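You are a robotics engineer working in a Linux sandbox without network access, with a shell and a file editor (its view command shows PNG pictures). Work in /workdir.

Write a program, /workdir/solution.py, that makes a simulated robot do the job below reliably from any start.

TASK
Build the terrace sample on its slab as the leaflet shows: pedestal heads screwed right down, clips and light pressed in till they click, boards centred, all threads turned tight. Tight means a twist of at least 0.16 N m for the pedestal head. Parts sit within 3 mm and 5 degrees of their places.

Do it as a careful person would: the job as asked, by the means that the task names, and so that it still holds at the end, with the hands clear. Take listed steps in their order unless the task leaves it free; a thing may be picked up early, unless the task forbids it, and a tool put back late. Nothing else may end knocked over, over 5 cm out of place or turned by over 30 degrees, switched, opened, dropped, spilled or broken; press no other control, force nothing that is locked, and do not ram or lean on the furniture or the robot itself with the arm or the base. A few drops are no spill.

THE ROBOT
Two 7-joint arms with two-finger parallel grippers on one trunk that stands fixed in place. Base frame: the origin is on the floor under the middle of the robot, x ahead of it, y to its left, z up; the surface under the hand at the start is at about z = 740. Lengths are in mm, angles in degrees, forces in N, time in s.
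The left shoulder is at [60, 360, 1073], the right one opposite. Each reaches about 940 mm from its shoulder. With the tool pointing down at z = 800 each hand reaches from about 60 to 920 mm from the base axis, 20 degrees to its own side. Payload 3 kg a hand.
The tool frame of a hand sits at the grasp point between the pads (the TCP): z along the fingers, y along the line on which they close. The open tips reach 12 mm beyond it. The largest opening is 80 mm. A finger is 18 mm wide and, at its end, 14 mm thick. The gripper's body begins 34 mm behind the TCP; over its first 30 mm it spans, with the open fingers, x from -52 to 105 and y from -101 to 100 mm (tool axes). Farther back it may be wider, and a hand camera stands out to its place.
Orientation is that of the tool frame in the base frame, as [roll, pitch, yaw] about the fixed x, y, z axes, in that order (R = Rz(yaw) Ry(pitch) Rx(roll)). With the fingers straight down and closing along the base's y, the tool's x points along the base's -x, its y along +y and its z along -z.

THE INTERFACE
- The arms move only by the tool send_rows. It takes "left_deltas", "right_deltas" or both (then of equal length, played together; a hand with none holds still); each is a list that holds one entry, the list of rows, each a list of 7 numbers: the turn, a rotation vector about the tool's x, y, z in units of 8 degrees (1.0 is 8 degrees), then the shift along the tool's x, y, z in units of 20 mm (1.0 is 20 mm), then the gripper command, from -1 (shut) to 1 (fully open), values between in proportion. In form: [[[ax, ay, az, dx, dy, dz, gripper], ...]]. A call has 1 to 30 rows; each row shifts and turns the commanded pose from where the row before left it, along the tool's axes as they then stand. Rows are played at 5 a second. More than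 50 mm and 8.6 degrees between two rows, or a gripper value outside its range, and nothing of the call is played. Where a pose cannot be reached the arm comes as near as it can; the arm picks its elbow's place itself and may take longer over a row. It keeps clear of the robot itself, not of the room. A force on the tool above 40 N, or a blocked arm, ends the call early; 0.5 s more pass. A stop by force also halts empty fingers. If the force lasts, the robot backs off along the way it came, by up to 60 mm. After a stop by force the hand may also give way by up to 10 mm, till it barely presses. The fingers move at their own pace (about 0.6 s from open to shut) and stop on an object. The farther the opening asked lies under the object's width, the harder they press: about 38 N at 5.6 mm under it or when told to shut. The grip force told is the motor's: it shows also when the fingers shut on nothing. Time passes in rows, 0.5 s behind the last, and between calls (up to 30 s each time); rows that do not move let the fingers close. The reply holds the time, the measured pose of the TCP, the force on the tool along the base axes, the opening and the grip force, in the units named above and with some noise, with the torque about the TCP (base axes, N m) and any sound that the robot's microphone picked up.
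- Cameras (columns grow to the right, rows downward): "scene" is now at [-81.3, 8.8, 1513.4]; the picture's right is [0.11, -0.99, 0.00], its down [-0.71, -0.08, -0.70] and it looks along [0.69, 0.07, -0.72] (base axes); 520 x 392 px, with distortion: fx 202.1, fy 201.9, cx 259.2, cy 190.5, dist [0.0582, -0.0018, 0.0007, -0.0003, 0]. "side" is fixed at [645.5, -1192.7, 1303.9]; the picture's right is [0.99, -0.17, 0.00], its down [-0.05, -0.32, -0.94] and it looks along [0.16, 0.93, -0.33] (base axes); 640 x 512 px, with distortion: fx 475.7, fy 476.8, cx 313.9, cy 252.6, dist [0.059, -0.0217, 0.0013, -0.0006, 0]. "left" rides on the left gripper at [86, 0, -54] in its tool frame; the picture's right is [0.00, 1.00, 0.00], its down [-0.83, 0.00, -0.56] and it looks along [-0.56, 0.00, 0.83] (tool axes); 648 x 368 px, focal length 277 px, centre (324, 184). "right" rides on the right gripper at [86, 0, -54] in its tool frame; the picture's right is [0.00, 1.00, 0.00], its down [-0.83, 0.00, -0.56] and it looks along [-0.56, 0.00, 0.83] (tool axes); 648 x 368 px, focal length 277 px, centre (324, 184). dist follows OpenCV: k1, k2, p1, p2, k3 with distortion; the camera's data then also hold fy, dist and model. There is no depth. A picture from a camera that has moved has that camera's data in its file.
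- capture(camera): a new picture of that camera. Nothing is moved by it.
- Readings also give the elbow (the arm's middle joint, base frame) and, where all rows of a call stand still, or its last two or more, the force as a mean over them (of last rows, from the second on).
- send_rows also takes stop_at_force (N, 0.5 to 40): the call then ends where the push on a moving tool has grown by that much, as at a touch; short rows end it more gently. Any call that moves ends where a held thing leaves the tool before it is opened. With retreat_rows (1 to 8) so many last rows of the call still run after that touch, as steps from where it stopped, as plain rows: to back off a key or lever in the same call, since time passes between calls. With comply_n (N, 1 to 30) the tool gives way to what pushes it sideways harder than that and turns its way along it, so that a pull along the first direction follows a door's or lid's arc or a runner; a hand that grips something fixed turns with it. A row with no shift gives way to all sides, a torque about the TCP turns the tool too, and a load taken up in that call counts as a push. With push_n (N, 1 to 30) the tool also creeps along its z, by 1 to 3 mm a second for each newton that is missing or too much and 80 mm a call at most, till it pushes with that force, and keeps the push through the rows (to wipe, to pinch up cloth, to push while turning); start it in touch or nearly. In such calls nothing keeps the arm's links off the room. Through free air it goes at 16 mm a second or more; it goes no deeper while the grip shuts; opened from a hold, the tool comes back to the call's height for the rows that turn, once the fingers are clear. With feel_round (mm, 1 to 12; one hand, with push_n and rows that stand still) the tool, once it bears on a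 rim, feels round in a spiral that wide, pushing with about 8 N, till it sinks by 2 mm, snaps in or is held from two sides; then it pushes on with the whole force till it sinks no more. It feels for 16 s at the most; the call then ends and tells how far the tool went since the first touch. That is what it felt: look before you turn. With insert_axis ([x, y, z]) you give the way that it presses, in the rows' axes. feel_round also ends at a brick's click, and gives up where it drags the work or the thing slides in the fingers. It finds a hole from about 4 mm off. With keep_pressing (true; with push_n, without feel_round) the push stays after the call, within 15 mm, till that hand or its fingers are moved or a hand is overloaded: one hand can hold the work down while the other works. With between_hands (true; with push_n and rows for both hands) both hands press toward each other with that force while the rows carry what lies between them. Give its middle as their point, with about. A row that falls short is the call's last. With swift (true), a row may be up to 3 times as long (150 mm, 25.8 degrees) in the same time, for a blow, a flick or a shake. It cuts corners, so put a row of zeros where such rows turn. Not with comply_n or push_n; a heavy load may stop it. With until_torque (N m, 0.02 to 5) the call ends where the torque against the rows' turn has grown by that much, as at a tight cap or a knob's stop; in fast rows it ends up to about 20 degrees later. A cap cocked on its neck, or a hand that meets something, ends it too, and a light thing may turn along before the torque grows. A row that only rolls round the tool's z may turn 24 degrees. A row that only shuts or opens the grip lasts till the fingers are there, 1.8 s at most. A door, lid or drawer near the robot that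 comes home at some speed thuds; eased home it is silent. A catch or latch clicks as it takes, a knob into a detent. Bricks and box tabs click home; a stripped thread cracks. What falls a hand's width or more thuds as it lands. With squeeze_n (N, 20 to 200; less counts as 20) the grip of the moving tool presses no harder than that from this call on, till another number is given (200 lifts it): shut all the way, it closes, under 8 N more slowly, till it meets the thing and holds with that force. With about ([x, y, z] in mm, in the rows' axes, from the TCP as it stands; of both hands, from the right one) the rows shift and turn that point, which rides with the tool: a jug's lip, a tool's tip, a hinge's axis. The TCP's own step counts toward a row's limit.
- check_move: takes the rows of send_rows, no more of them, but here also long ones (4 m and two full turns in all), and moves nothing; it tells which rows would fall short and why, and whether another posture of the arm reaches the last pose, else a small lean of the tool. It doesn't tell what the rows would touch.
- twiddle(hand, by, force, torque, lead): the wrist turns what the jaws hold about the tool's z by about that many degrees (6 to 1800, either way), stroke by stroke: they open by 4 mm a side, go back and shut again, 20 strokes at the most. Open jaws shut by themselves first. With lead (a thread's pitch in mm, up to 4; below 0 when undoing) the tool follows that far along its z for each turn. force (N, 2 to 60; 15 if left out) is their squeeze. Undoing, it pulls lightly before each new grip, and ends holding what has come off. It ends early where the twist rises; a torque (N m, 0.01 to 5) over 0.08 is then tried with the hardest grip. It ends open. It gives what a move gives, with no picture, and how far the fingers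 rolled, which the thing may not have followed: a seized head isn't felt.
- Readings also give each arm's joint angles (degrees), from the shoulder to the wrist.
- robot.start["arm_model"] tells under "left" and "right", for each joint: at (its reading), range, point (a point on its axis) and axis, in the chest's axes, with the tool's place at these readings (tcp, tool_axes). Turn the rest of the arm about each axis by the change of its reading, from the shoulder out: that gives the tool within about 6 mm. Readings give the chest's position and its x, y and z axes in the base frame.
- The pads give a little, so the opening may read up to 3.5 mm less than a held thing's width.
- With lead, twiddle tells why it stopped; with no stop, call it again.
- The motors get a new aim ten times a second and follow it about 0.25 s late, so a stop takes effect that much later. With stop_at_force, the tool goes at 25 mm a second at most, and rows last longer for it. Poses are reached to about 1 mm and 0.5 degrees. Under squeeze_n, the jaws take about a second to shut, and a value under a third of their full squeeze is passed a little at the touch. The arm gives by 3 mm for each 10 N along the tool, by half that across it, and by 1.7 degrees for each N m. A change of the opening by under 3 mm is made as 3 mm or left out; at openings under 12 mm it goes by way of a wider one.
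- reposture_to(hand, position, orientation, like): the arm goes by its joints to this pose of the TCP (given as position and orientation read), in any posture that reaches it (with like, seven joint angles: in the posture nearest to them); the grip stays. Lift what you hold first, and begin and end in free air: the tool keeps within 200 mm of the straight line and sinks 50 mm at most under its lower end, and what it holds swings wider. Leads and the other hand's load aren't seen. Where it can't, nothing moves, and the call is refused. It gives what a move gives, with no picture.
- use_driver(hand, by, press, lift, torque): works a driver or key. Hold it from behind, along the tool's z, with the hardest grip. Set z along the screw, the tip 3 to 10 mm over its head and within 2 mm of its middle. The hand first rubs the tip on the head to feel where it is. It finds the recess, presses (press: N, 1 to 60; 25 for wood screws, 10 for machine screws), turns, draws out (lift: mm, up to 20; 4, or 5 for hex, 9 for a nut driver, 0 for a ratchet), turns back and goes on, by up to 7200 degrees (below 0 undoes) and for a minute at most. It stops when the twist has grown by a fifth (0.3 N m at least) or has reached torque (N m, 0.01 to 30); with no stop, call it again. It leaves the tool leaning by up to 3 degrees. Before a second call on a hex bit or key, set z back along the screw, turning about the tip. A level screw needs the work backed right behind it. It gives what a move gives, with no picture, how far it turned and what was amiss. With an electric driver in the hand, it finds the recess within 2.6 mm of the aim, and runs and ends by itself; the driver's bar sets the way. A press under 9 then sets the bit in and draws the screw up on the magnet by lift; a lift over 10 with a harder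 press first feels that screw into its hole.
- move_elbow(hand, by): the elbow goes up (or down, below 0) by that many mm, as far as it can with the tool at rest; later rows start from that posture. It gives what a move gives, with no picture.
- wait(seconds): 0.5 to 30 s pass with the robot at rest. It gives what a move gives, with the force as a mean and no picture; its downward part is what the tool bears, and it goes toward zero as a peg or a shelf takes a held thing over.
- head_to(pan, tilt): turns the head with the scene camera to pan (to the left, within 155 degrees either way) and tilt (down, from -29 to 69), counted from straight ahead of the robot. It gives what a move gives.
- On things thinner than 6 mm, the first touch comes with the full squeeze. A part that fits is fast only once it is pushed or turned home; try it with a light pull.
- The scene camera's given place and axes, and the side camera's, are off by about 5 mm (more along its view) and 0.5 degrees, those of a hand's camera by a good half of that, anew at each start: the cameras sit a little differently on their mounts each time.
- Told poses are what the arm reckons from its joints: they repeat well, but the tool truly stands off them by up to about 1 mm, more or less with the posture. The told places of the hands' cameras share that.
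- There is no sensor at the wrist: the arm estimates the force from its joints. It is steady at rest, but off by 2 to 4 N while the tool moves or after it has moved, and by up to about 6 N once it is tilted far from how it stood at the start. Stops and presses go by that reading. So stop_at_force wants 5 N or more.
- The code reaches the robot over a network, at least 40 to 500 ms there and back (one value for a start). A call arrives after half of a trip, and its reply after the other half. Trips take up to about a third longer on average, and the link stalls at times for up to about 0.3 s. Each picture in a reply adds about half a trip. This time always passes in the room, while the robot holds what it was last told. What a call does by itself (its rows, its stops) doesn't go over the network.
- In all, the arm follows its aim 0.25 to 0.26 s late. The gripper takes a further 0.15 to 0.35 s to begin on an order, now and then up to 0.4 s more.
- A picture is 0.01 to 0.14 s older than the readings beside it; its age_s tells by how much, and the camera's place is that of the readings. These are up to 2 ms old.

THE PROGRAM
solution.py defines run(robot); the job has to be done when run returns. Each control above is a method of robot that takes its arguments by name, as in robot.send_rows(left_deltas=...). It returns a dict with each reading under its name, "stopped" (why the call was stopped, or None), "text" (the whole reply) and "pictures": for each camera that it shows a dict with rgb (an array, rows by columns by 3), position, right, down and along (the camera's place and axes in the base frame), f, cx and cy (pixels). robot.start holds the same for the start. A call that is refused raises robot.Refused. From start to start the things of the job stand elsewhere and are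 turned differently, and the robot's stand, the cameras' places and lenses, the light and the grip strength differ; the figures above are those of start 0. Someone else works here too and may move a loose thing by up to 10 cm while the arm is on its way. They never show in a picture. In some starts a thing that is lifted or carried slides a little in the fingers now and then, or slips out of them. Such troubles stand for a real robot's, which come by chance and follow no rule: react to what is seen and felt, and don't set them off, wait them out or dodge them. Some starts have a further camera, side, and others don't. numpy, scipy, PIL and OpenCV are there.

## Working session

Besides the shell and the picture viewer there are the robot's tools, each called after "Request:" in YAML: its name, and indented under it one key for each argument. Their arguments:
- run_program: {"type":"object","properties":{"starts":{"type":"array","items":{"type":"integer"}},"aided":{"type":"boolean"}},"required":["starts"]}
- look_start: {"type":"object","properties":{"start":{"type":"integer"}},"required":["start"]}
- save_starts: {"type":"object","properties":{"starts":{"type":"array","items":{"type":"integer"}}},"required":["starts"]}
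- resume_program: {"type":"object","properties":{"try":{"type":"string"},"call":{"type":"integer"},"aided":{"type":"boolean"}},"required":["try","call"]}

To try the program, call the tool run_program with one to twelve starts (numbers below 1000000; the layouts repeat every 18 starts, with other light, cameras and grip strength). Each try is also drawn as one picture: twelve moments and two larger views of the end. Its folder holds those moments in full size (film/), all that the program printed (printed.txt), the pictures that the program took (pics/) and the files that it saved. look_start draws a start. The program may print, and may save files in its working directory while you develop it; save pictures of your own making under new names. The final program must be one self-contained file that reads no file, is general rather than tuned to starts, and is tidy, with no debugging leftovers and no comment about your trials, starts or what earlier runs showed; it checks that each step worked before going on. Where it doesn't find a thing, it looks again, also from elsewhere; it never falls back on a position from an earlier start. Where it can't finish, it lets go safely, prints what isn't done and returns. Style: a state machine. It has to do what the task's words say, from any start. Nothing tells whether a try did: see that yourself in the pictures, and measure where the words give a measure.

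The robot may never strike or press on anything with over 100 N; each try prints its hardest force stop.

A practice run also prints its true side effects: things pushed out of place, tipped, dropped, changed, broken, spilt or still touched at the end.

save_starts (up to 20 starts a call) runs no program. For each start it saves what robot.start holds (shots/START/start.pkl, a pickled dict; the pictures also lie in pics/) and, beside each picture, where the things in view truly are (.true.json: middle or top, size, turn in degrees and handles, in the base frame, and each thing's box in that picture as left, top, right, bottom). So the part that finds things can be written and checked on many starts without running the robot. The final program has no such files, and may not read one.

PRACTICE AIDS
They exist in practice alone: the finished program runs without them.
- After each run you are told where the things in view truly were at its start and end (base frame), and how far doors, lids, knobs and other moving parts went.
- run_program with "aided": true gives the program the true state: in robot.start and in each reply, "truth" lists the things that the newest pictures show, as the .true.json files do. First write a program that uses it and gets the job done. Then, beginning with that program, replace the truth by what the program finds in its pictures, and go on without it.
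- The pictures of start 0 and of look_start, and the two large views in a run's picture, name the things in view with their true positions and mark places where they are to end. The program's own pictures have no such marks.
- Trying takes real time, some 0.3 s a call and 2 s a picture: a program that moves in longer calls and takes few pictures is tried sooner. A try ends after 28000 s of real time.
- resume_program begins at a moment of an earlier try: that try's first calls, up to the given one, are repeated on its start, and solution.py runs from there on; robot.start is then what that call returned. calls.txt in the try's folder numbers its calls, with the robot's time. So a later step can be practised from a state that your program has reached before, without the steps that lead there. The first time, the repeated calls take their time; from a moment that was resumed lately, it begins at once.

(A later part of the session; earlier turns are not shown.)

```bash
cd /workdir && cat dev/p6_job.py
```

```text
# ---------------------------------------------------------------- the job

HOVER = 70.0            # how high over its place a part is held for a last look
CLEARANCE = 22.0        # between a travelling hand or its load and the things under it
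HELD_FAST = 16.0        # N: a part that takes more to lift is caught on something
PRESS_LIMIT = 33.0      # N
PITCH, STROKE = 4.0, 250.0
TIGHT = 0.45            # N m: well over what is asked, as the reading is noisy
CENTRED = 1.1           # mm
PATIENCE = 14           # how often a state may be entered for one seat


class State(Enum):
    FIND_SLAB = auto()
    CALIBRATE = auto()
    SURVEY = auto()
    DRAW_SLAB = auto()
    CHOOSE = auto()
    SEARCH = auto()
    FIND_FALLEN = auto()
    DRAG = auto()
    SIGHT = auto()
    GRASP = auto()
    CARRY = auto()
    TURN_OVER = auto()
    LOWER = auto()
    PRESS = auto()
    RELEASE = auto()
    SCREW = auto()
    PUSH = auto()
    CHECK = auto()
    RETURN_SLAB = auto()
    CENTRE = auto()
    RECOVER = auto()
    GIVE_UP = auto()
    PARK = auto()
    DONE = auto()


class Job:
    """The state machine. Each state is the method of its name, which returns the next state or raises Trouble."""

    def __init__(self, robot):
        self.link = Link(robot)
        self.arms = [Arm(self.link, side) for side in ("left", "right")]
        self.world = World()
        self.seats = leaflet_steps()
        self.stage = State.FIND_SLAB    # where to go on after a setback
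        self.seat = self.plan = None    # the seat being filled, and how
        self.vacated = []               # (kind, place) of the parts taken so far
        self.lost = None                # the part that fell, where it was last known to be
        self.visits = Counter()         # of each state, for each seat
        self.shot = None                # the newest picture

    def run(self):
        state = State.FIND_SLAB
        while state is not State.DONE:
            state = self.step(state)

    def step(self, state):
        ending = state in (State.GIVE_UP, State.PARK)
        self.visits[state, self.seat] += 1
        if self.visits[state, self.seat] > PATIENCE and not ending:
            return State.GIVE_UP
        try:
            return getattr(self, state.name.lower())()
        except Trouble as trouble:
            print(f"{state.name}: {trouble}")
            if ending:
                return State.PARK if state is State.GIVE_UP else State.DONE
            self.visits[State.RECOVER, self.seat] += trouble.weight - 1
            return State.RECOVER

    # ------------------------------------------------------------ moves and looks that several states share

    def parking(self, arm):
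        return pose((450, 480 * arm.sign, 1000), DOWN)

    def travel(self, arm, goal, rest=0, land=True):
        """Bring a hand to a pose, over everything that lies between. If it isn't to land, it stays that high."""
        ceiling = self.world.ceiling(arm.aim[:3, 3], goal[:3, 3]) + CLEARANCE
        load = arm.load.local if arm.load else None
        ends = []
        for tool in (arm.aim, goal):
            lowest = lowest_point(tool, arm.opening)
            if arm.load:
                lowest = min(lowest, apply(tool @ load, arm.load.kind.skin)[:, 2].min())
            ends.append(shift(z=max(0.0, ceiling - lowest)) @ tool)
        arm.move(*ends, *[goal] * land, rest=rest)

    def make_room_for(self, arm):
        for other in self.arms:
            if other is not arm and norm((other.aim - self.parking(other))[:3, 3]) > 10:
                self.travel(other, self.parking(other))

    def viewpoint(self, arm, point, distance, axes):
        """From where to look at a point: farther off if the hand has no room at that distance. None if from nowhere."""
        for further in range(0, 200, 25):
            tool = arm.view(point, distance + further, axes)
            if tool is None or self.world.room(tool, arm.opening, self.world.obstacles()) > 10:
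                return tool
        return None

    def look(self, arm, point, distance, axes=None):
        tool = self.viewpoint(arm, point, distance, arm.facing(point) if axes is None else axes)
        if tool is None:
            raise Trouble(f"the {arm.side} camera can't get a view of {np.round(point)}")
        self.make_room_for(arm)
        self.travel(arm, tool, rest=2)
        if abs(arm.read("joint angles")[2]) > WOUND_UP and not arm.load:
            self.travel(arm, pose((560, 450 * arm.sign, 1000), DOWN))       # here the upper arm stands upright
            arm.unwind()
            self.travel(arm, tool, rest=2)
        self.shot = arm.shoot()
        return self.shot

    def nearer_arm(self, point):
        return min(self.arms, key=lambda arm: norm(point - arm.shoulder))

    def overviews(self):
        """Pictures of the table, from several places and in several turns."""
        for x, y, distance, yaw in ((730, -270, 370, 90), (730, 370, 370, -90), (690, 40, 330, 30), (600, -230, 250, 0),
                                    (840, -290, 280, 60), (840, 380, 280, -60), (690, -470, 330, 0), (690, 90, 300, -100)):
            point = np.array([x, y, self.world.table])
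            yield self.look(self.nearer_arm(point), point, distance, turn("z", yaw) @ DOWN)

    def look_round(self, point, distance):
        """Pictures of a point from three sides, or from those of them that the hand gets to."""
        arm = self.nearer_arm(point)
        views = [arm.facing(point, yaw * arm.sign) for yaw in (85, -5, -95)]
        views = [axes for axes in views if self.viewpoint(arm, point, distance, axes) is not None]
        return [self.look(arm, point, distance, axes) for axes in views]

    def find_slab_again(self, arm):
        """Bring the slab's pose up to date from the newest picture, or else from a wider view."""
        if not self.world.track(self.shot) and not self.world.track(self.look(arm, self.world.slab.middle, 330)):
            raise Trouble("the slab can't be made out")

    def lose(self, part, how):
        """Note that a part has to be found anew, and return the trouble to raise."""
        part.pass_to(None)
        self.lost = part
        self.world.parts = [other for other in self.world.parts if other is not part]
        return Trouble(f"the {part.kind.name} {how}")

    def place_of(self, seat):
        return (seat.on.part if seat.on else self.world.slab).pose @ seat.local

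    @property
    def goal(self):
        return self.place_of(self.seat) if self.plan.resting_place is None else self.plan.resting_place

    # ------------------------------------------------------------ getting ready

    def find_slab(self):
        first = [arm.shoot(self.link.robot.start["pictures"][arm.side]) for arm in self.arms]
        for shot in itertools.chain(first, self.overviews()):
            for place in spot(shot, SLAB, TABLE_Z)[:2]:
                result = fit([shot], Part(SLAB, place), [], (8, 8, 0.5, 0, 0, 3))
                if result.good and result.count > 60:
                    self.world.slab = Part(SLAB, result.pose)
                    self.world.parts = [self.world.slab]
                    return State.CALIBRATE
        raise Trouble("the slab isn't to be seen")

    def calibrate(self):
        """Find how each camera truly sits on its hand, from three views of the slab."""
        slab = self.world.slab
        for arm, height_slack in zip(self.arms, (0.6, 0.3)):
            arm.mount = np.eye(4)
            shots = [self.look(arm, slab.middle, distance, arm.facing(slab.at, yaw * arm.sign, lean))
                     for yaw, lean, distance in ((60, 10, 230), (0, 15, 300), (-60, 0, 220))]
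            result = fit(shots, slab, [], (8, 8, height_slack, 0, 0, 2), 12, mount_slack=(3, 3, 4, 0.6, 0.6, 0.6))
            if result.share < 0.65:
                raise Trouble("the views of the slab don't agree")
            slab.pose, arm.mount = result.pose, result.mount
        self.world.table, self.world.slab_home = slab.at[2], slab.pose
        return State.SURVEY

    def survey(self):
        """Look over the table. Both joists are sought longest, as each has its own seat."""
        self.stage = State.SURVEY
        for number, shot in enumerate(self.overviews(), 1):
            self.world.scan(shot, *(LOOSE_KINDS if number <= 2 else self.missing_kinds()))
            if not any(kind is JOIST or number < 4 for kind in self.missing_kinds()):
                break
        return State.DRAW_SLAB

    def studs_in_reach(self, slab_place, spare):
        hold = HEAD.holds[0].tool(HEAD.opening)
        points = [(slab_place @ seat.local @ hold)[:3, 3] for seat in self.seats if seat.kind is HEAD]
        return all(max(arm.spare_reach(pose(point, arm.facing(point))) for arm in self.arms) > spare for point in points)

    def together(self, way, rows, **options):
        """Shift both hands alike. Tells whether the move was stopped."""
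        shifts = [pose(np.multiply(way, row / rows)) for row in range(1, rows + 1)]
        deltas = {f"{arm.side}_deltas": arm.rows([step @ arm.aim for step in shifts]) for arm in self.arms}
        stopped = self.link.send(**deltas, **options)
        if stopped:
            for arm in self.arms:
                arm.aim = arm.pose
        return bool(stopped)

    def draw_slab(self):
        """Draw the slab nearer by its two front pedestals, till an upright hand reaches every stud."""
        self.stage, slab = State.DRAW_SLAB, self.world.slab
        if self.studs_in_reach(slab.pose, 4):
            return State.CHOOSE
        pull = next((mm for mm in range(10, 130, 5) if self.studs_in_reach(shift(-mm) @ slab.pose, 10)), 130)
        for arm in self.arms:
            over = slab.pose @ flat(-88, 80 * arm.sign, 90, -90 * arm.sign) @ pose(axes=DOWN)
            arm.opening = 58
            self.travel(arm, shift(y=120 * arm.sign, z=30) @ over)
            arm.move(over, rest=1)
        if self.together((0, 0, -47), 8, stop_at_force=TOUCH + 3):
            raise Trouble("a finger met a pedestal")
        for arm in self.arms:
            arm.opening = 0
        self.together((0, 0, 0), 4, squeeze_n=200)
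        held = all(abs(arm.width - 41.5) < 4 for arm in self.arms)
        if held:
            self.together((-pull, 0, 0), pull // 5)
            slab.pose = shift(-pull) @ slab.pose
        for arm in self.arms:
            arm.opening = 58
        self.together((0, 0, 0), 4)
        self.together((0, 0, 60), 3)
        self.look(self.arms[1], slab.middle, 260)
        self.find_slab_again(self.arms[1])
        if not self.studs_in_reach(slab.pose, 4):
            raise Trouble("the slab didn't follow")
        return State.CHOOSE

    # ------------------------------------------------------------ fetching a part

    def choose(self):
        """Pick the next seat, and the part, hand and hold for it."""
        self.stage, self.plan = State.CHOOSE, None
        self.seat = next((seat for seat in self.seats if seat.part is None), None)
        if self.seat is None:
            return State.RETURN_SLAB
        parts, goal = self.candidates(), self.place_of(self.seat)
        if not parts:
            return State.SEARCH
        dropped = [part for part in parts if part is self.lost]
        self.plan = best_plan(self.world, self.arms, dropped, goal) or best_plan(self.world, self.arms, parts, goal)
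        if self.plan is None and self.seat.kind is not JOIST:
            self.plan = self.relay_plan(parts, goal)
        hemmed_in = self.plan and len(self.plan.part.misses) >= 2 and self.plan.room(self.world) < 3
        return State.SIGHT if self.plan and not hemmed_in else State.DRAG

    def candidates(self):
        """The parts that may fill the seat. A joist goes to the seat on its own side, which an upright hand reaches."""
        parts = sorted(self.world.loose(self.seat.kind), key=lambda part: norm(part.at - self.place_of(self.seat)[:3, 3]))
        return parts[:1] if self.seat.kind is JOIST else parts

    def resting_places(self, part):
        """Free places where a part can be put down: on the slab's middle, or where something was taken from."""
        kind, points = part.kind, self.world.obstacles(part)
        places = [self.world.slab.pose @ shift(z=SLAB_TOP)] if kind in (HEAD, PAD) else []
        places += [place for taken, place in self.vacated if taken is kind]
        for place in places:
            if not Part(kind, place).covers(points[points[:, 2] > place[2, 3] + 3], 4).any():
                yield place
        spots = [place[:3, 3] for _, place in self.vacated if place[2, 3] < self.world.table + 3 and tilt(place) < 1]
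        spots = [spot for spot in spots if np.hypot(*(points - spot)[:, :2].T).min() > kind.size[0] + 20]
        slants = (0,) if kind.period else kind.tilts * part.fallen
        for slant, spot, yaw in itertools.product(slants, spots[:8], range(0, 360, 45)):
            axes = turn("z", yaw) @ turn("y", slant)
            yield pose(spot - UP * (kind.skin @ axes[2]).min(), axes)

    def relay_plan(self, parts, goal):
        """Where a part can't be brought to its seat in one go: a plan to put it down where it can be taken better."""
        for part in parts:
            for place in self.resting_places(part):
                less_upside_down = 95 < tilt(place) < tilt(part.pose) - 20
                if less_upside_down or best_plan(self.world, self.arms, [Part(part.kind, place)], goal):
                    plan = best_plan(self.world, self.arms, [part], place)
                    if plan:
                        plan.resting_place = place
                        return plan
        return None

    def search(self):
        world, kind = self.world, self.seat.kind
        for shot in self.overviews():
            world.review(shot, world.loose(*LOOSE_KINDS))
            world.scan(shot, *self.missing_kinds())
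            if world.loose(kind):
                return State.CHOOSE
        self.lost = Part(kind, world.slab.pose)
        return State.FIND_FALLEN

    def find_fallen(self):
        """Look for a part in whatever way it lies: first where it was lost, then all over the table."""
        world, part = self.world, self.lost
        for x, y in (part.middle[:2], (640, -230), (800, -270), (640, 60), (640, 370), (800, 390), (700, -450)):
            part.pose = flat(x, y, world.table)
            shots = self.look_round(part.middle, 310)
            for shot in shots[1:2]:
                world.track(shot)
                world.review(shot, world.loose(*LOOSE_KINDS))
            guesses = world.guesses(shots, part, 190)
            apart = [guess for index, guess in enumerate(guesses)
                     if all(norm(guess.middle - other.middle) > 45 for other in guesses[:index])]
            if any(self.make_out(part, guess) for guess in apart[:2]):
                break
        else:
            self.lost = None
            raise Trouble(f"no {part.kind.name} is to be seen", weight=5)
        miss = misplacement(part.kind, self.place_of(self.seat), part.pose)
< truncated lines 314-494 >
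... that is held groove up to the other hand, which takes it from the opposite side."""
        giver, board = self.plan.arm, self.plan.part
        free = taker = next(arm for arm in self.arms if arm is not giver)
        self.travel(giver, pose(self.world.slab.at + 250 * UP, turn("x", -90 * giver.sign) @ DOWN), rest=2)
        upright = board.pose @ shift(z=board.kind.size[2]) @ spin("x", 180)
        taker.opening = 80
        tools = [upright @ spin("z", angle) @ Hold(self.plan.hold.height).tool(80) for angle in board.kind.turns]
        tool = max(tools, key=lambda tool: tool[:3, 0] @ giver.aim[:3, 0]) @ shift(30 + board.local[0, 3])
        try:
            self.travel(taker, tool @ shift(z=-70))
            if taker.approach(tool @ shift(z=-35), tool, step=5):
                raise Trouble(f"a finger met the {board.kind.name}")
            taker.grip(0)
            if abs(taker.width - board.kind.width) > 3.5:
                raise Trouble(f"the jaws didn't close on the {board.kind.name}")
            board.pass_to(taker)
            board.pose, taker.load, giver.load = upright, board, None
            self.plan.arm, free = taker, giver
        finally:
            free.grip(80)
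            free.move(free.aim @ shift(z=-70), step=18)
            self.make_room_for(self.plan.arm)
        return State.CARRY

    def lower(self):
        """Let the part down till it bears, wriggling it off any rim. After a setback, try a little to each side too."""
        arm, kind = self.plan.arm, self.plan.part.kind
        tool, rise = self.home_tool()
        seated = self.plan.resting_place is None
        deepest, enough = tool[2, 3] + rise - 3, tool[2, 3] + max(rise, seated * kind.rest) + 2
        self.link.snaps = 0
        arm.move(shift(z=kind.entry + 35) @ tool, step=30)
        for x, y in ((0, 0), (2.5, 0), (-2.5, 0), (0, 2.5), (0, -2.5))[:5 if self.plan.setbacks else 1]:
            aimed = pose(tool[:3, :3] @ (x, y, 0) * (1, 1, 0)) @ tool
            arm.approach(shift(z=kind.entry + 8) @ aimed, shift(z=rise - 3) @ aimed, step=3)
            if seated and not self.link.snaps and arm.pose[2, 3] > enough:
                arm.wriggle()
                arm.move(shift(z=min(0, deepest - arm.aim[2, 3])) @ arm.aim, step=2.5, stop_at_force=TOUCH - 2)
            if self.link.snaps or arm.pose[2, 3] < enough:
                return State.PRESS if kind.clicks and seated and not rise else State.RELEASE
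            if arm.move(shift(z=kind.entry + 14) @ aimed, step=5, stop_at_force=HELD_FAST):
                break
        raise Trouble(f"the {kind.name} doesn't go into its place")

    def press_down(self, arm):
        """Press till a click. Under load the hand drifts away from its shoulder, so it is steered against that."""
        inward = -turn("z", arm.bearing(arm.pose[:3, 3]))[:, 0]
        for _ in range(12):
            force = arm.read("force") - arm.free_force
            if self.link.snaps or force[2] > PRESS_LIMIT:
                break
            arm.move(pose(2.5 * (0.15 * inward - UP) + 0.08 * force * (1, 1, 0)) @ arm.aim)
        arm.move(arm.pose, step=8)

    def press(self):
        self.press_down(self.plan.arm)
        return State.RELEASE

    def release(self):
        """Ease the hand up a little, so that the fingertips don't scrape as they open, and let go."""
        arm, part = self.plan.arm, self.plan.part
        seated = self.plan.resting_place is None
        self.plan.fast = part.kind.clicks and self.link.snaps > 0
        arm.move(shift(z=max(0.0, (arm.pose - arm.aim)[2, 3]) + 0.8) @ arm.aim)
        arm.load = None
        part.pass_to(self.world.slab if seated else None)
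        arm.grip(part.kind.opening)
        if seated and part.kind is HEAD:
            return State.SCREW
        part.pose = self.goal @ spin("z", self.plan.turn)
        arm.move(arm.aim @ shift(z=-35), step=18)
        return State.CHECK if seated else State.CHOOSE

    def screw(self):
        """Turn the head down stroke by stroke, with a grip so light that it slips before the slab would turn."""
        arm, head = self.plan.arm, self.plan.part
        lowest = (self.goal @ HEAD.holds[0].tool(HEAD.opening))[:3, 3]
        height = max(0.0, head.at[2] - self.goal[2, 3])
        reach = {hand: hand.spare_reach(pose(lowest, hand.facing(lowest))) for hand in self.arms}
        if reach[arm] < min(3, max(reach.values())):
            arm.move(arm.aim @ shift(z=-55), step=18)
            arm = self.plan.arm = max(reach, key=reach.get)
            self.make_room_for(arm)
        at_head = norm(arm.aim[:3, 3] - lowest - height * UP) < 15
        upright = pose(lowest + height * UP, turn("z", arm.angles(arm.aim)[0]) @ DOWN if at_head else arm.facing(lowest))
        arm.opening = HEAD.opening
        if not at_head:
            self.travel(arm, shift(z=60) @ upright)
            if arm.approach(shift(z=45) @ upright, upright, step=5):
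                raise Trouble("a finger met the head")
        arm.move(upright)
        if tilt(arm.pose) < 177:
            raise Trouble("the hand doesn't stand upright over the head")
        first_yaw = arm.middle_yaw(lowest) + STROKE / 2
        for _ in range(9):
            arm.roll(arm.angles(arm.aim)[0] - first_yaw)
            arm.grip(0, squeeze=20)
            if abs(arm.width - HEAD.width) > 3.5:
                raise Trouble("the jaws didn't close on the head")
            stopped = arm.roll(STROKE, min(height, PITCH * STROKE / 360), until_torque=TIGHT)
            self.plan.fast = stopped and first_yaw - arm.angles(arm.pose)[0] < 30
            height = max(0.0, arm.aim[2, 3] - lowest[2])
            arm.grip(HEAD.opening)
            if self.plan.fast:
                head.pose = self.goal
                arm.move(shift(z=55) @ arm.aim, step=18)
                return State.CHECK
        raise Trouble("the head doesn't get tight")

    def push(self):
        """Press home, with the shut fingertips, a part that sits in its hole but wasn't heard to click."""
        arm, part = self.plan.arm, self.plan.part
        top = Part(TOUCH_POINT, pose(self.goal[:3, 3] + part.kind.size[2] * UP))
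        plan = best_plan(self.world, [arm], [top], top.pose)
        if plan is None:
            raise Trouble(f"the {part.kind.name} is out of reach")
        arm.opening, self.link.snaps = 0, 0
        self.travel(arm, shift(z=35) @ plan.tool)
        met = arm.approach(shift(z=15) @ plan.tool, shift(z=-8) @ plan.tool, step=3)
        if met:
            self.press_down(arm)
        self.plan.fast = met and (self.link.snaps > 0 or arm.pose[2, 3] < plan.tool[2, 3] + 0.5)
        arm.move(shift(z=35) @ arm.aim, step=18)
        arm.opening, part.pose = part.kind.opening, self.goal
        if not self.plan.fast:
            raise self.lose(part, "doesn't go home")
        return State.CHECK

    def check(self):
        """See that the part sits where it belongs; if it doesn't seem to, look from another side as well."""
        world, arm, part = self.world, self.plan.arm, self.plan.part
        kind = part.kind
        for aside in (0, 50):
            place = slid_toward(kind, self.goal, part.pose)
            axes = arm.aim[:3, :3] if kind.period and not aside else arm.facing(place[:3, 3], aside * arm.sign)
            self.look(arm, apply(place, (0, 0, kind.size[2] / 2)), viewing_distance(kind), axes)
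            self.find_slab_again(arm)
            place = slid_toward(kind, self.goal, part.pose) @ spin("z", self.plan.turn)
            result = world.find_over(self.shot, part, place)
            miss = misplacement(kind, place, result.pose)
            if result.good and norm(miss) < 2.3:
                break
        part.pose = result.pose
        if not result.good:
            raise self.lose(part, "isn't at its place")
        if norm(miss[:2]) < 2.5 and (kind is HEAD or kind.clicks) and (miss[2] > 4 or not self.plan.fast):
            return State.SCREW if kind is HEAD else State.PUSH
        if norm(miss) > 2.3 and not self.plan.fast:
            part.pass_to(None)
            raise Trouble(f"the {kind.name} doesn't sit in its place")
        part.pose, self.seat.part = slid_toward(kind, place, result.pose), part
        self.lost = None
        world.refine(self.shot, part)
        if kind in BOARDS:
            self.centre_board(self.seat)
        return State.CHOOSE

    def centre_board(self, seat):
        """Push a board along its clips till both ends stand out alike."""
        world, board = self.world, seat.part
        for attempt in range(4):
            result = fit([self.shot], board, world.parts, (5, 1, 0.3, 0, 0, 0.7), 10, riders=self.riders(seat))
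            if not result.good:
                raise Trouble(f"the {board.kind.name} can't be made out")
            self.shift_with_riders(seat, result.pose)
            place = self.place_of(seat)
            off = (inverse(place) @ board.pose)[0, 3]
            if abs(off) < CENTRED + 0.2 * attempt:
                return
            outward = place[:3, 0] * np.sign(off)
            end = place[:3, 3] + outward * (BOARD.size[0] + 9) + 20 * UP
            arm = self.nearer_arm(end)
            tool = pose(end, turn("z", heading(outward) + 180) @ DOWN)
            self.make_room_for(arm)
            arm.opening = 0
            beside = pose(outward * (abs(off) + 6)) @ tool
            self.travel(arm, shift(z=25) @ beside)
            if arm.move(beside, step=5, stop_at_force=TOUCH):
                raise Trouble(f"a finger met the {board.kind.name}")
            arm.move(pose(2 * outward) @ tool, step=1.5, rest=1)
            arm.move(pose(outward * (outward @ (tool - arm.pose)[:3, 3])) @ arm.aim, step=1, rest=1)
            arm.move(beside, shift(z=40) @ beside, step=15)
            self.shift_with_riders(seat, pose(-abs(off) * outward) @ board.pose)
            arm.opening = BOARD.opening
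            self.look_at_sample(arm)
        raise Trouble(f"the {board.kind.name} isn't centred")

    def look_at_sample(self, arm):
        """A picture that shows the ends of the boards together with the label and the front pedestals."""
        self.look(arm, self.world.slab.at + 40 * UP, 320)
        self.find_slab_again(arm)

    def riders(self, seat):
        return [other.part for other in self.seats if other.on is seat and other.part]

    def shift_with_riders(self, seat, place):
        change = place @ inverse(seat.part.pose)
        for part in (seat.part, *self.riders(seat)):
            part.pose = change @ part.pose

    # ------------------------------------------------------------ finishing

    def return_slab(self):
        """Push the slab back to about where it stood."""
        self.stage, slab = State.RETURN_SLAB, self.world.slab
        way = (inverse(slab.pose) @ self.world.slab_home)[0, 3]
        if way < 30:
            return State.CENTRE
        arm = self.nearer_arm(slab.at)
        self.make_room_for(arm)
        behind = slab.pose @ pose((-SLAB.size[0] - 17, 0, 21.5), turn("y", -12) @ DOWN)
        ahead = slab.pose[:3, 0]
        arm.opening = 80
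        self.travel(arm, pose(35 * UP - 25 * ahead) @ behind)
        if arm.move(behind, step=5, stop_at_force=TOUCH):
            raise Trouble("a finger met the slab")
        arm.move(pose((way - 5) * ahead) @ behind, step=3)
        arm.move(pose(15 * UP - 25 * ahead) @ arm.aim, step=10)
        slab.pose = pose((way - 15) * ahead) @ slab.pose
        self.look_at_sample(arm)
        if norm(slab.at - self.world.slab_home[:3, 3]) > 35:
            raise Trouble("the slab didn't go back")
        return State.CENTRE

    def centre(self):
        """A last look at the boards, which pressing in the light or pushing the slab may have shifted."""
        self.stage = State.CENTRE
        self.look_at_sample(self.nearer_arm(self.world.slab.at))
        for seat in self.seats:
            if seat.kind in BOARDS:
                self.centre_board(seat)
        return State.PARK

    def may_have_clicked(self, part):
        """Whether a held part is so far in its hole that it could lift what it sits in."""
        off = part.at - self.place_of(self.seat)[:3, 3]
        return part.kind.clicks and norm(off) < 15 and (self.link.snaps > 0 or off[2] < part.kind.rest + 2)

    def recover(self):
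        """Get the hands free after a setback, and take up the step again."""
        self.link.call("wait", seconds=1)
        for arm in self.arms:
            arm.aim = arm.pose
            if arm.holds_load:
                if self.may_have_clicked(arm.load):
                    return State.RELEASE
                if not arm.move(shift(z=30) @ arm.aim, step=5, stop_at_force=HELD_FAST):
                    self.plan.setbacks += 1
                    if self.plan.setbacks >= 2:
                        self.plan.resting_place = self.way_back()
                        arm.load.misses.append(self.plan.hold)
                    return State.CARRY
                if norm(arm.load.at - self.goal[:3, 3]) < 15:
                    return State.RELEASE
                arm.load.pass_to(None)
            elif arm.load:
                self.lose(arm.load, "fell")
            arm.load = None
            if arm.width > 5 and arm.opening < arm.width - 2:
                arm.grip(min(80, arm.width + 10))
            if arm.aim[2, 3] < self.world.table + 170:
                arm.move(arm.aim @ shift(z=-50), step=15)
        if self.lost and self.lost not in self.world.parts:
            return State.FIND_FALLEN
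        unchecked = self.plan and self.plan.part.bearer is self.world.slab and self.seat.part is None
        return State.CHECK if unchecked else self.stage

    def give_up(self):
        """Tell what is left undone, and bring what is held back over the place that it came from."""
        left = [seat.kind.name for seat in self.seats if seat.part is None]
        print("Not done:", ", ".join(left) or "putting the slab back and the last centring of the boards")
        for arm in self.arms:
            arm.aim = arm.pose
            free = arm.holds_load and not self.may_have_clicked(arm.load)
            if free and not arm.move(shift(z=30) @ arm.aim, step=5, stop_at_force=HELD_FAST):
                self.plan.resting_place = self.way_back()
                self.travel(arm, shift(z=25) @ self.home_tool()[0])
        return State.PARK

    def park(self):
        """Set down what is still held, and take the hands away."""
        for arm in self.arms:
            if arm.holds_load:
                arm.move(shift(z=self.world.table - 3 - arm.load.skin[:, 2].min()) @ arm.aim, step=4, stop_at_force=TOUCH)
            arm.load = None
            if arm.opening < arm.width - 2:
                arm.grip(min(80, arm.width + 10))
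            self.travel(arm, self.parking(arm))
        return State.DONE


def viewing_distance(kind):
    return 260 if kind.period else 155


def run(robot):
    Job(robot).run()
```

```bash
cd /workdir && sed -n 310,500p dev/p6_job.py
```

```text
        else:
            self.lost = None
            raise Trouble(f"no {part.kind.name} is to be seen", weight=5)
        miss = misplacement(part.kind, self.place_of(self.seat), part.pose)
        if self.plan and self.plan.part is part and not part.fallen and norm(miss[:2]) < 2.5:
            self.plan.resting_place = None
            part.pass_to(world.slab)
            return State.CHECK
        return State.CHOOSE

    def make_out(self, part, guess):
        """See from close by how a part lies that isn't among the known ones, and add it to them if it is there."""
        place = self.world.stray(self.look_round(guess.middle, viewing_distance(part.kind)), guess)
        if place is not None:
            part.pose = place
            self.world.parts.append(part)
        return place is not None

    def missing_kinds(self):
        """The kinds of which fewer parts are known than the sample takes."""
        needed = [HOLDER] + [seat.kind for seat in self.seats]
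        return [kind for kind in LOOSE_KINDS if sum(part.kind is kind for part in self.world.parts) < needed.count(kind)]

    def find_again(self, arm, part, axes=None):
        """Look closely at a loose part and its neighbours."""
        world, kind = self.world, part.kind
        if part.fallen:
            world.parts.remove(part)
            if not self.make_out(part, part):
                raise self.lose(part, "isn't where it was")
            self.make_room_for(arm)
            return
        if axes is None and kind.period:
            axes = min((part.pose[:3, :3] @ turn("z", angle) @ DOWN for angle in kind.turns),
                       key=lambda axes: abs(arm.swing(pose(part.at, axes))))
        shot = self.look(arm, part.middle, viewing_distance(kind), axes)
        near = [other for other in world.loose(*LOOSE_KINDS) if other is not part and norm(other.at - part.at) < 150]
        world.review(shot, near)
        result = world.refit(shot, part, 12)
        part.pose = result.pose
        if not result.good:
            world.parts.remove(part)
        elif kind is BOARD:
            part.kind = world.board_kind(shot, part)
        world.scan(shot, *self.missing_kinds())
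        if not result.good and result.share > 0.35 and not world.loose(kind):
            raise self.lose(part, "doesn't lie as it did")
        if not result.good or part.kind is not kind:
            raise Trouble(f"the {kind.name} isn't where it was")

    def way_out(self, arm, part):
        """Where to shift a part so that it can be grasped best; out to the side, where no free way is enough."""
        place, points = part.pose, self.world.obstacles(part)
        points = points[points[:, 2] > part.at[2] + 3]
        beside_slab = np.array([self.world.slab.at[0], 480 * arm.sign, part.at[2]])
        options = [(math.inf, 34 * unit(beside_slab - part.at))]
        for angle in range(0, 360, 45):
            way = turn("z", arm.bearing(part.at) + angle)[:, 0]
            for length in (20, 45, 70):
                part.pose = pose(length * way) @ place
                if part.covers(points, 1).any() or part.middle[0] < TABLE_X[0] + 55:
                    break
                part.pose = pose((length - 9) * way) @ place
                plan = best_plan(self.world, self.arms, [part], self.place_of(self.seat))
                if plan:
                    options.append((plan.cost + length, length * way))
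                    break
        part.pose = place
        return min(options, key=lambda option: option[0])[1]

    def drag(self):
        """Shift a part that can't be grasped where it lies, with the shut fingertips on its top."""
        world = self.world
        nearest = min(self.candidates(), key=lambda part: norm(part.at - self.nearer_arm(part.at).shoulder))
        part = self.plan.part if self.plan else nearest
        arm = self.nearer_arm(part.at)
        self.find_again(arm, part)
        before, way = part.at, self.way_out(arm, part)
        for ahead in (-7, 0, 7):
            top = pose(np.append(part.middle[:2], part.skin[:, 2].max()) + ahead * unit(way))
            plan = best_plan(world, [arm], [Part(TOUCH_POINT, top)], pose(way) @ top)
            if plan:
                break
        else:
            raise Trouble(f"the {part.kind.name} is out of reach")
        arm.opening = 0
        self.travel(arm, shift(z=13) @ plan.tool)
        if arm.move(shift(z=min(-10, part.middle[2] - top[2, 3])) @ plan.tool, step=2, stop_at_force=TOUCH):
            arm.move(shift(z=-9) @ arm.aim, pose(way - 9 * UP) @ arm.aim, step=4)
        arm.move(shift(z=30) @ arm.aim, step=10)
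        if part.fallen:
            raise self.lose(part, "had to be shifted")
        world.parts.remove(part)
        world.scan(self.look(arm, part.middle + way, 280), *self.missing_kinds())
        if any(norm(other.at - before) < 4 for other in world.loose(part.kind)):
            raise Trouble(f"the {part.kind.name} didn't follow the fingers")
        return State.CHOOSE

    def sight(self):
        """See from close by where the part lies now, and settle on the hold."""
        plan, kind = self.plan, self.plan.part.kind
        plan.arm.opening = kind.opening
        self.find_again(plan.arm, plan.part, plan.tool[:3, :3])
        better = best_plan(self.world, [plan.arm], [plan.part], self.goal)
        if better is None:
            raise Trouble(f"the fingers have no room at the {kind.name}")
        plan.hold, plan.turn = better.hold, better.turn
        return State.GRASP

    def grasp(self):
        plan, arm, part = self.plan, self.plan.arm, self.plan.part
        part.misses.append(plan.hold)
        tool = plan.centred_tool(self.world)
        skin = apply(inverse(tool), part.skin)
        near = tool @ shift(z=skin[abs(skin[:, 0]) < 20, 2].min() - TIP - 10)
        self.travel(arm, near)
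        if part.kind in BOARDS and len(part.misses) < 3 and not self.world.runs_through(arm.shoot(), part):
            raise Trouble(f"the {part.kind.name} has been moved")
        if arm.approach(near, tool, step=5) and norm(arm.pose[:3, 3] - tool[:3, 3]) > 2:
            if not part.kind.period and not part.fallen:
                tips = [(x, side * (arm.opening + FINGER) / 2, TIP) for x in (-12, 0, 12) for side in (-1, 1)]
                part.bumps.append(apply(arm.pose, tips))
            raise Trouble(f"a finger met something beside the {part.kind.name}")
        arm.grip(0)
        if abs(arm.width - part.kind.width) > 3.5:
            raise Trouble(f"the jaws didn't close on the {part.kind.name}")
        part.misses.pop()
        self.vacated.append((part.kind, part.pose))
        part.pose = part.pose @ spin("z", plan.turn)
        part.pass_to(arm)
        part.local = shift(y=-apply(part.local, (0, 0, plan.hold.height + 7))[1]) @ part.local
        arm.load = part
        if arm.move(shift(z=20) @ arm.aim, step=5, stop_at_force=HELD_FAST):
            raise Trouble(f"the {part.kind.name} is caught")
        return State.CARRY

    # ------------------------------------------------------------ putting it in its place

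    def best_placing(self, place):
        """How the load, as it now sits in the fingers, is best brought to a place: (cost, turn, rise)."""
        arm, part = self.plan.arm, self.plan.part
        return best_turn(self.world, arm, part.kind, place, inverse(part.local), self.world.obstacles(),
                         placing=True, leeway=5)

    def home_tool(self):
        """The tool's pose with its load at the goal, and how far over that the fingers have to stay."""
        arm, part = self.plan.arm, self.plan.part
        cost, angle, rise = self.best_placing(self.goal)
        if cost == math.inf:
            raise Trouble(f"the {arm.side} hand has no room at the {part.kind.name}'s place")
        self.plan.turn = angle
        return self.goal @ spin("z", angle) @ inverse(part.local), rise

    def way_back(self):
        """Where the load can be set down again: where it came from, or else at another free place."""
        origin = self.vacated[-1][1]
        places = itertools.chain([origin], self.resting_places(self.plan.part))
        return next((place for place in places if self.best_placing(place)[0] < math.inf), origin)

    def carry(self):
        """Bring the part over its place, and see both of them in one picture."""
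        world, arm, part = self.world, self.plan.arm, self.plan.part
        tool, _ = self.home_tool()
        aside = np.zeros(3)
        if part.kind.period:
            across = self.goal[:3, 1]
            toward = arm.shoulder if part.kind is JOIST else apply(world.slab.pose, (-20, 0, 0))
            aside = 80 * across * np.sign(across @ (toward - self.goal[:3, 3]))
        hover = pose(aside + HOVER * UP) @ tool
        inward = (hover - arm.aim)[0, 3]
        if part.kind in BOARDS and inward > 20:     # away from the table's edge first
            self.travel(arm, shift(inward) @ arm.aim, land=False)
        self.travel(arm, hover, rest=2)
        self.shot = arm.shoot()
        part.pose = world.fit_in_hand(self.shot, part)
        if part.kind in BOARDS and world.shows_groove(self.shot, part):
            return State.TURN_OVER
        if self.plan.resting_place is None:
            self.find_slab_again(arm)
            if self.seat.on:
                world.refine(self.shot, self.seat.on.part)
        return State.LOWER

    def turn_over(self):
        """Pass a board that is held groove up to the other hand, which takes it from the opposite side."""
        giver, board = self.plan.arm, self.plan.part
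        free = taker = next(arm for arm in self.arms if arm is not giver)
        self.travel(giver, pose(self.world.slab.at + 250 * UP, turn("x", -90 * giver.sign) @ DOWN), rest=2)
        upright = board.pose @ shift(z=board.kind.size[2]) @ spin("x", 180)
        taker.opening = 80
        tools = [upright @ spin("z", angle) @ Hold(self.plan.hold.height).tool(80) for angle in board.kind.turns]
```

```bash
cd /workdir && cat dev/p5_world.py
```

```text
# ---------------------------------------------------------------- what is where

class World:
    """The slab, the parts seen so far and the room between them."""

    def __init__(self):
        self.slab = self.slab_home = None
        self.parts = []
        self.table = TABLE_Z

    def loose(self, *kinds):
        return [part for part in self.parts if part.kind in kinds and part.bearer is None]

    @property
    def mounted(self):
        return [part for part in self.parts if part.bearer is self.slab]

    def obstacles(self, *but):
        """Points on all things that are not in a hand."""
        return np.vstack([np.zeros((0, 3))] + [part.skin for part in self.parts
                                               if part not in but and not isinstance(part.bearer, Arm)])

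    def room(self, tool, opening, obstacles):
        """The least distance between the gripper and anything that it could meet on its way down to that pose."""
        boxes = gripper_boxes(opening)
        lowest = lowest_point(tool, opening)
        if lowest < self.table + 0.9 or self.meets_leaflet(tool, boxes):
            return -math.inf
        near = obstacles[(obstacles[:, 2] > lowest - 0.9) & (np.hypot(*(obstacles - tool[:3, 3])[:, :2].T) < 170)]
        points = apply(inverse(tool), near)[:, None]
        outside = np.maximum(boxes[..., 0] - points, points - boxes[..., 1])
        return float((np.linalg.norm(np.maximum(outside, 0), axis=2) + np.minimum(outside.max(2), 0)).min(initial=100))

    def meets_leaflet(self, tool, boxes):
        """Whether the gripper is in the space of the leaflet, which leans back behind the place where the slab stood."""
        if self.slab_home is None:
            return False
        corners = apply(tool, [corner for box in boxes[-5:] for corner in itertools.product(*box)])
        x, y, z = (corners - self.slab_home[:3, 3]).T
        return bool(((x > 165 + 0.58 * z) & (abs(y) < 225)).any())

    def ceiling(self, start, goal):
        """The height of the tallest thing that a hand passes between two points."""
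        points, way = self.obstacles(), (goal - start)[:2]
        along = np.clip((points - start)[:, :2] @ way / max(way @ way, 1e-6), 0, 1)
        near = np.linalg.norm((points - start)[:, :2] - along[:, None] * way, axis=1) < 140
        return points[near, 2].max(initial=self.table + HEAD.size[2])

    def track(self, shot):
        """Bring the slab's pose up to date from a picture, without the boards, which slide. Tells if it was seen."""
        riders = [part for part in self.mounted if part.kind not in (*BOARDS, LIGHT)]
        self.slab.pose = shift(z=self.table - self.slab.at[2]) @ self.slab.pose
        result = fit([shot], self.slab, self.parts, (4, 4, 0.6, 0, 0, 1.2), 8, riders)
        if not result.good:
            for place in spot(shot, SLAB, self.table)[:2]:
                before, self.slab.pose = self.slab.pose, place
                result = fit([shot], self.slab, self.parts, (6, 6, 0.6, 0, 0, 2), 10, riders)
                self.slab.pose = before
                if result.good and result.count > 60:
                    break
            else:
                return False
        self.slab.pose = result.pose
        return True

    def refit(self, shot, part, reach=8):
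        """Fit a part that lies flat. A joist's holes repeat, so it is tried at several places along its length."""
        slack = (5, 5, 0.2, 0, 0, 2.5 if part.kind.period else 0)
        tries = [Part(part.kind, part.pose @ shift(x)) for x in ((0, -7, 7, -14, 14) if part.kind is JOIST else (0,))]
        others = [other for other in self.parts if other is not part]
        return max((fit([shot], trial, others, slack, reach) for trial in tries), key=lambda result: result.score)

    def refine(self, shot, part):
        """Take up the play that a mounted joist or board has on its guides."""
        if part.kind.period:
            riders = [other for other in self.mounted if other.kind.clicks and part.kind in (JOIST, DRILLED)
                      and abs(other.at[2] - part.at[2] - part.kind.size[2]) < 3 and part.covers(other.at)]
            result = fit([shot], part, self.parts, (0.7 if part.kind is JOIST else 2, 0.7, 0, 0, 0, 0.4), 5, riders)
            if result.good:
                change = result.pose @ inverse(part.pose)
                for member in (part, *riders):
                    member.pose = change @ member.pose

    def find_over(self, shot, part, place):
        """Fit a part at its place, or else as far over it as it may have come to rest."""
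        others = [other for other in self.parts if other is not part]
        slack = (5 if part.kind in BOARDS else 2, 2, 0.4, 0, 0, 1.5 if part.kind.period else 0)
        results = []
        for rise in np.arange(0, part.kind.entry + 1, 3):
            results.append(fit([shot], Part(part.kind, shift(z=rise) @ place), others, slack, 10))
            if results[-1].good and norm(misplacement(part.kind, shift(z=rise) @ place, results[-1].pose)) < 2.2:
                return results[-1]
        return max(results, key=lambda result: result.score)

    def fit_in_hand(self, shot, part):
        """Where a held part is: as it was grasped, unless the picture shows that it has slid or rolled in the fingers."""
        others = [other for other in self.parts if other is not part]
        rolls, slack = [0], (0.7, 0.4, 1.2, 0.3, 0.5, 0)
        if part.kind is JOIST:
            roll = rotation_vector((part.local @ pose(axes=DOWN))[:3, :3])[0]
            rolls, slack = [0, 0.4 * roll, 0.8 * roll], (1.5, 1.5, 2, 5, 2, 0.7)
        elif part.kind.period:
            slack = (0.5, 0.5, 1.5, 1, 2, 0.5)
        best = None
        for slide in (0, 3, 6, 9, 12):
            for roll in rolls:
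                place = shift(z=-slide) @ part.pose @ shift(z=17) @ spin("x", roll) @ shift(z=-17)
                result = fit([shot], Part(part.kind, place), others, slack, 14)
                if best is None or result.share > best.share + 0.03:
                    best = result
            if best.share > 0.8:
                break
        return best.pose if best.share > 0.45 else part.pose

    def review(self, shot, parts):
        """Bring loose parts up to date from a picture, and forget those that should show in it but don't."""
        for part in (part for part in parts if not part.fallen):
            result = self.refit(shot, part)
            if result.good:
                part.pose = result.pose
            elif result.expected >= 20 and result.share < 0.35:
                self.parts.remove(part)

    def board_kind(self, shot, board):
        return DRILLED if fit([shot], Part(BORE, board.pose), [], (2, 2, 0, 0, 0, 0), 3).share > 0.6 else BOARD

    def runs_through(self, shot, board):
        """Whether a picture from too close to show a board's ends has wood all along the board's middle line."""
        line = [[(x, 0, BOARD.size[2]) for x in range(-110, 111, 2) if abs(x) > 12]]
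        return (1 - shot.sample(shot.mask("wood"), apply(board.pose, line), outside=1)).sum() <= 5

    def shows_groove(self, shot, board):
        """Whether a held board is upside down: the groove along its underside is darker than the wood beside it."""
        ys = np.arange(-24, 25)
        grid = [[(x, y, BOARD.size[2]) for y in ys] for x in range(-70, 71, 4) if abs(x) > 12]
        light = shot.sample(shot.rgb.mean(2), apply(board.pose, grid), outside=0)
        across = light[light.all(1)].sum(0)
        return across[abs(ys) <= 8].mean() < 0.85 * across[abs(ys) >= 12].mean()

    def settle(self, shot, kind, place):
        """Where a thing spotted on the table truly is, if the line of sight meets the slab or the holder first."""
        top = place[:3, 3] + UP * max(solid.top for solid in kind.solids if solid.mark)
        ray = shot.camera[:3, 3] - top
        for base in self.loose(SLAB, HOLDER):
            raised = place[:3, 3] + ray / ray[2] * (SLAB_TOP if base.kind is SLAB else HOLDER_TOP)
            if base.covers(raised):
                return pose(raised, place[:3, :3])
        return place

    def scan(self, shot, *kinds):
        """Add the upright parts of these kinds that a picture shows."""
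        for kind in dict.fromkeys(BOARD if kind is DRILLED else kind for kind in kinds):
            trials = [Part(kind, self.settle(shot, kind, place)) for place in spot(shot, kind, self.table)]
            results = [self.refit(shot, trial, 10 if kind is BOARD else 7) for trial in trials]
            for result in sorted((result for result in results if result.convincing), key=lambda result: -result.score):
                part, points = Part(kind, result.pose), self.obstacles()
                taken = part.covers(points[points[:, 2] > part.at[2] + 3], -3).any()
                if not taken and not (kind.clicks and part.at[2] < self.table + 5):
                    part.kind = self.board_kind(shot, part) if kind is BOARD else kind
                    self.parts.append(part)

    def guesses(self, shots, part, reach):
        """How a part that isn't among the known ones may lie, near where it is thought to be."""
        if len(shots) < 2:
            return []
        maps = [evidence(shot, part.kind.colour, self.parts, self.table) for shot in shots]
        places = guess_poses(shots, maps, part.kind, np.append(part.middle[:2], self.table), reach)
        return [Part(part.kind, place) for place in places]

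    def stray(self, shots, part):
        """The pose of such a part from close pictures, or None if it isn't there."""
        kind = part.kind
        slack = (4, 4, 4, 8, 8, 3 if kind.period else 0)
        guesses = self.guesses(shots, part, 70)[:20 if kind.period else 60]
        results = [fit(shots, guess, self.parts, slack, 7) for guess in guesses]
        results = [result for result in results if Part(kind, result.pose).skin[:, 2].min() > self.table - 4]
        if not results:
            return None
        place = max(results, key=Fit.support).pose
        shifts = (0, -7, 7, -14, 14, -22, 22) if kind.period else (0,)
        result = max((fit(shots, Part(kind, place @ shift(x)), self.parts, slack, 7) for x in shifts), key=Fit.support)
        if not result.convincing:
            return None
        x, _, z, at = result.pose[:3].T
        if tilt(result.pose) < 10:
            level = fit(shots, Part(kind, flat(*at, heading(x))), self.parts, (*slack[:3], 0, 0, slack[5]), 7)
            if level.score > result.score - 0.15:
                return level.pose
        return result.pose if kind.period else pose(at, turn("z", heading(z)) @ turn("y", tilt(result.pose)))


def slid_toward(kind, place, actual):
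    """A board's place, slid along its clips toward where the board is: that much is set right later by a push."""
    return place @ shift(np.clip((inverse(place) @ actual)[0, 3], -45, 45)) if kind in BOARDS else place


def misplacement(kind, place, actual):
    """How far a part is off its place, in that place's axes."""
    return (inverse(slid_toward(kind, place, actual)) @ actual)[:3, 3]


def lowest_point(tool, opening, boxes=slice(None)):
    return float(((gripper_boxes(opening)[boxes] * tool[2, :3, None]).min(2).sum(1)).min() + tool[2, 3])


@dataclass
class Plan:
    """Who takes which part how, and where it goes: to its seat, or to a resting place on the way."""
    cost: float
    arm: Arm
    part: Part
    hold: Hold
    turn: float
    resting_place: np.ndarray = None
    setbacks: int = 0       # how often it went wrong with the part in the hand
    fast: bool = False      # the part was felt to get tight or heard to click

    @property
    def tool(self):
        return self.part.pose @ spin("z", self.turn) @ self.hold.tool(self.part.kind.opening)

    def room(self, world, aside=0.0):
        return world.room(self.tool @ shift(y=aside), self.part.kind.opening, world.obstacles(self.part))

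    def centred_tool(self, world):
        """The tool's pose for the grasp, shifted so that a finger in a narrow gap has like room on both sides."""
        spare = (self.part.kind.opening - self.part.kind.width) / 2
        aside = max((0, 0.8, -0.8, 1.6, -1.6), key=lambda aside: min(self.room(world, aside), spare - abs(aside)))
        return self.tool @ shift(y=aside)


def best_turn(world, arm, kind, place, tool_on_part, obstacles, placing=False, leeway=0.0):
    """Of the turns that leave a part at that place as it is, the one that suits the hand: (cost, turn, rise).

    The rise is how far over its place the part has to be let go, as the fingers can't follow it down.
    """
    options = [(math.inf, 0.0, 0.0)]
    under = -lowest_point(tool_on_part, kind.opening, FINGER_BOXES)
    rises = {0, kind.drop, (under + 1.2) * (under > 0.5)} if placing else {0}
    floor = apply(place, kind.skin)[:, 2].min() + 0.7 - leeway / 2 if tilt(place) > 2.5 else -math.inf
    for angle in kind.turns:
        for rise in rises:
            tool = shift(z=rise) @ place @ spin("z", angle) @ tool_on_part
            if tilt(tool) < 180 - STEEPEST - leeway or lowest_point(tool, kind.opening, FINGER_BOXES) < floor:
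                continue
            spare, swing = arm.spare_reach(tool), arm.swing(tool)
            if spare < -leeway or abs(swing) > WRIST_SWING - 12 + leeway:
                continue
            room = world.room(tool, kind.opening, obstacles)
            if room > -1 - leeway / 2:
                cost = 3 * max(0, 8 - room) + 0.5 * max(0, 15 - spare) + 0.04 * abs(swing - 25 * arm.sign) + rise
                options.append((cost, angle, rise))
    return min(options)


def best_plan(world, arms, parts, goal):
    """The cheapest way to bring one of the parts to the goal with one hand, or None."""
    plans = []
    for part in parts:
        kind, obstacles = part.kind, world.obstacles(part)
        for arm in arms:
            for hold in sorted([*kind.holds, *kind.spare_holds * part.fallen], key=lambda hold: hold.cost):
                if plans and hold.cost > min(plan.cost for plan in plans):
                    break
                tool = hold.tool(kind.opening)
                taking, angle, _ = best_turn(world, arm, kind, part.pose, tool, np.vstack([obstacles, *part.bumps]))
                if taking < math.inf:
                    placing = best_turn(world, arm, kind, goal, tool, obstacles, placing=True)[0]
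                    penalty = 15 * (len(part.misses) + part.misses.count(hold))
                    if placing < math.inf:
                        plans.append(Plan(hold.cost + taking + placing + penalty, arm, part, hold, angle))
    return min(plans, key=lambda plan: plan.cost, default=None)
```

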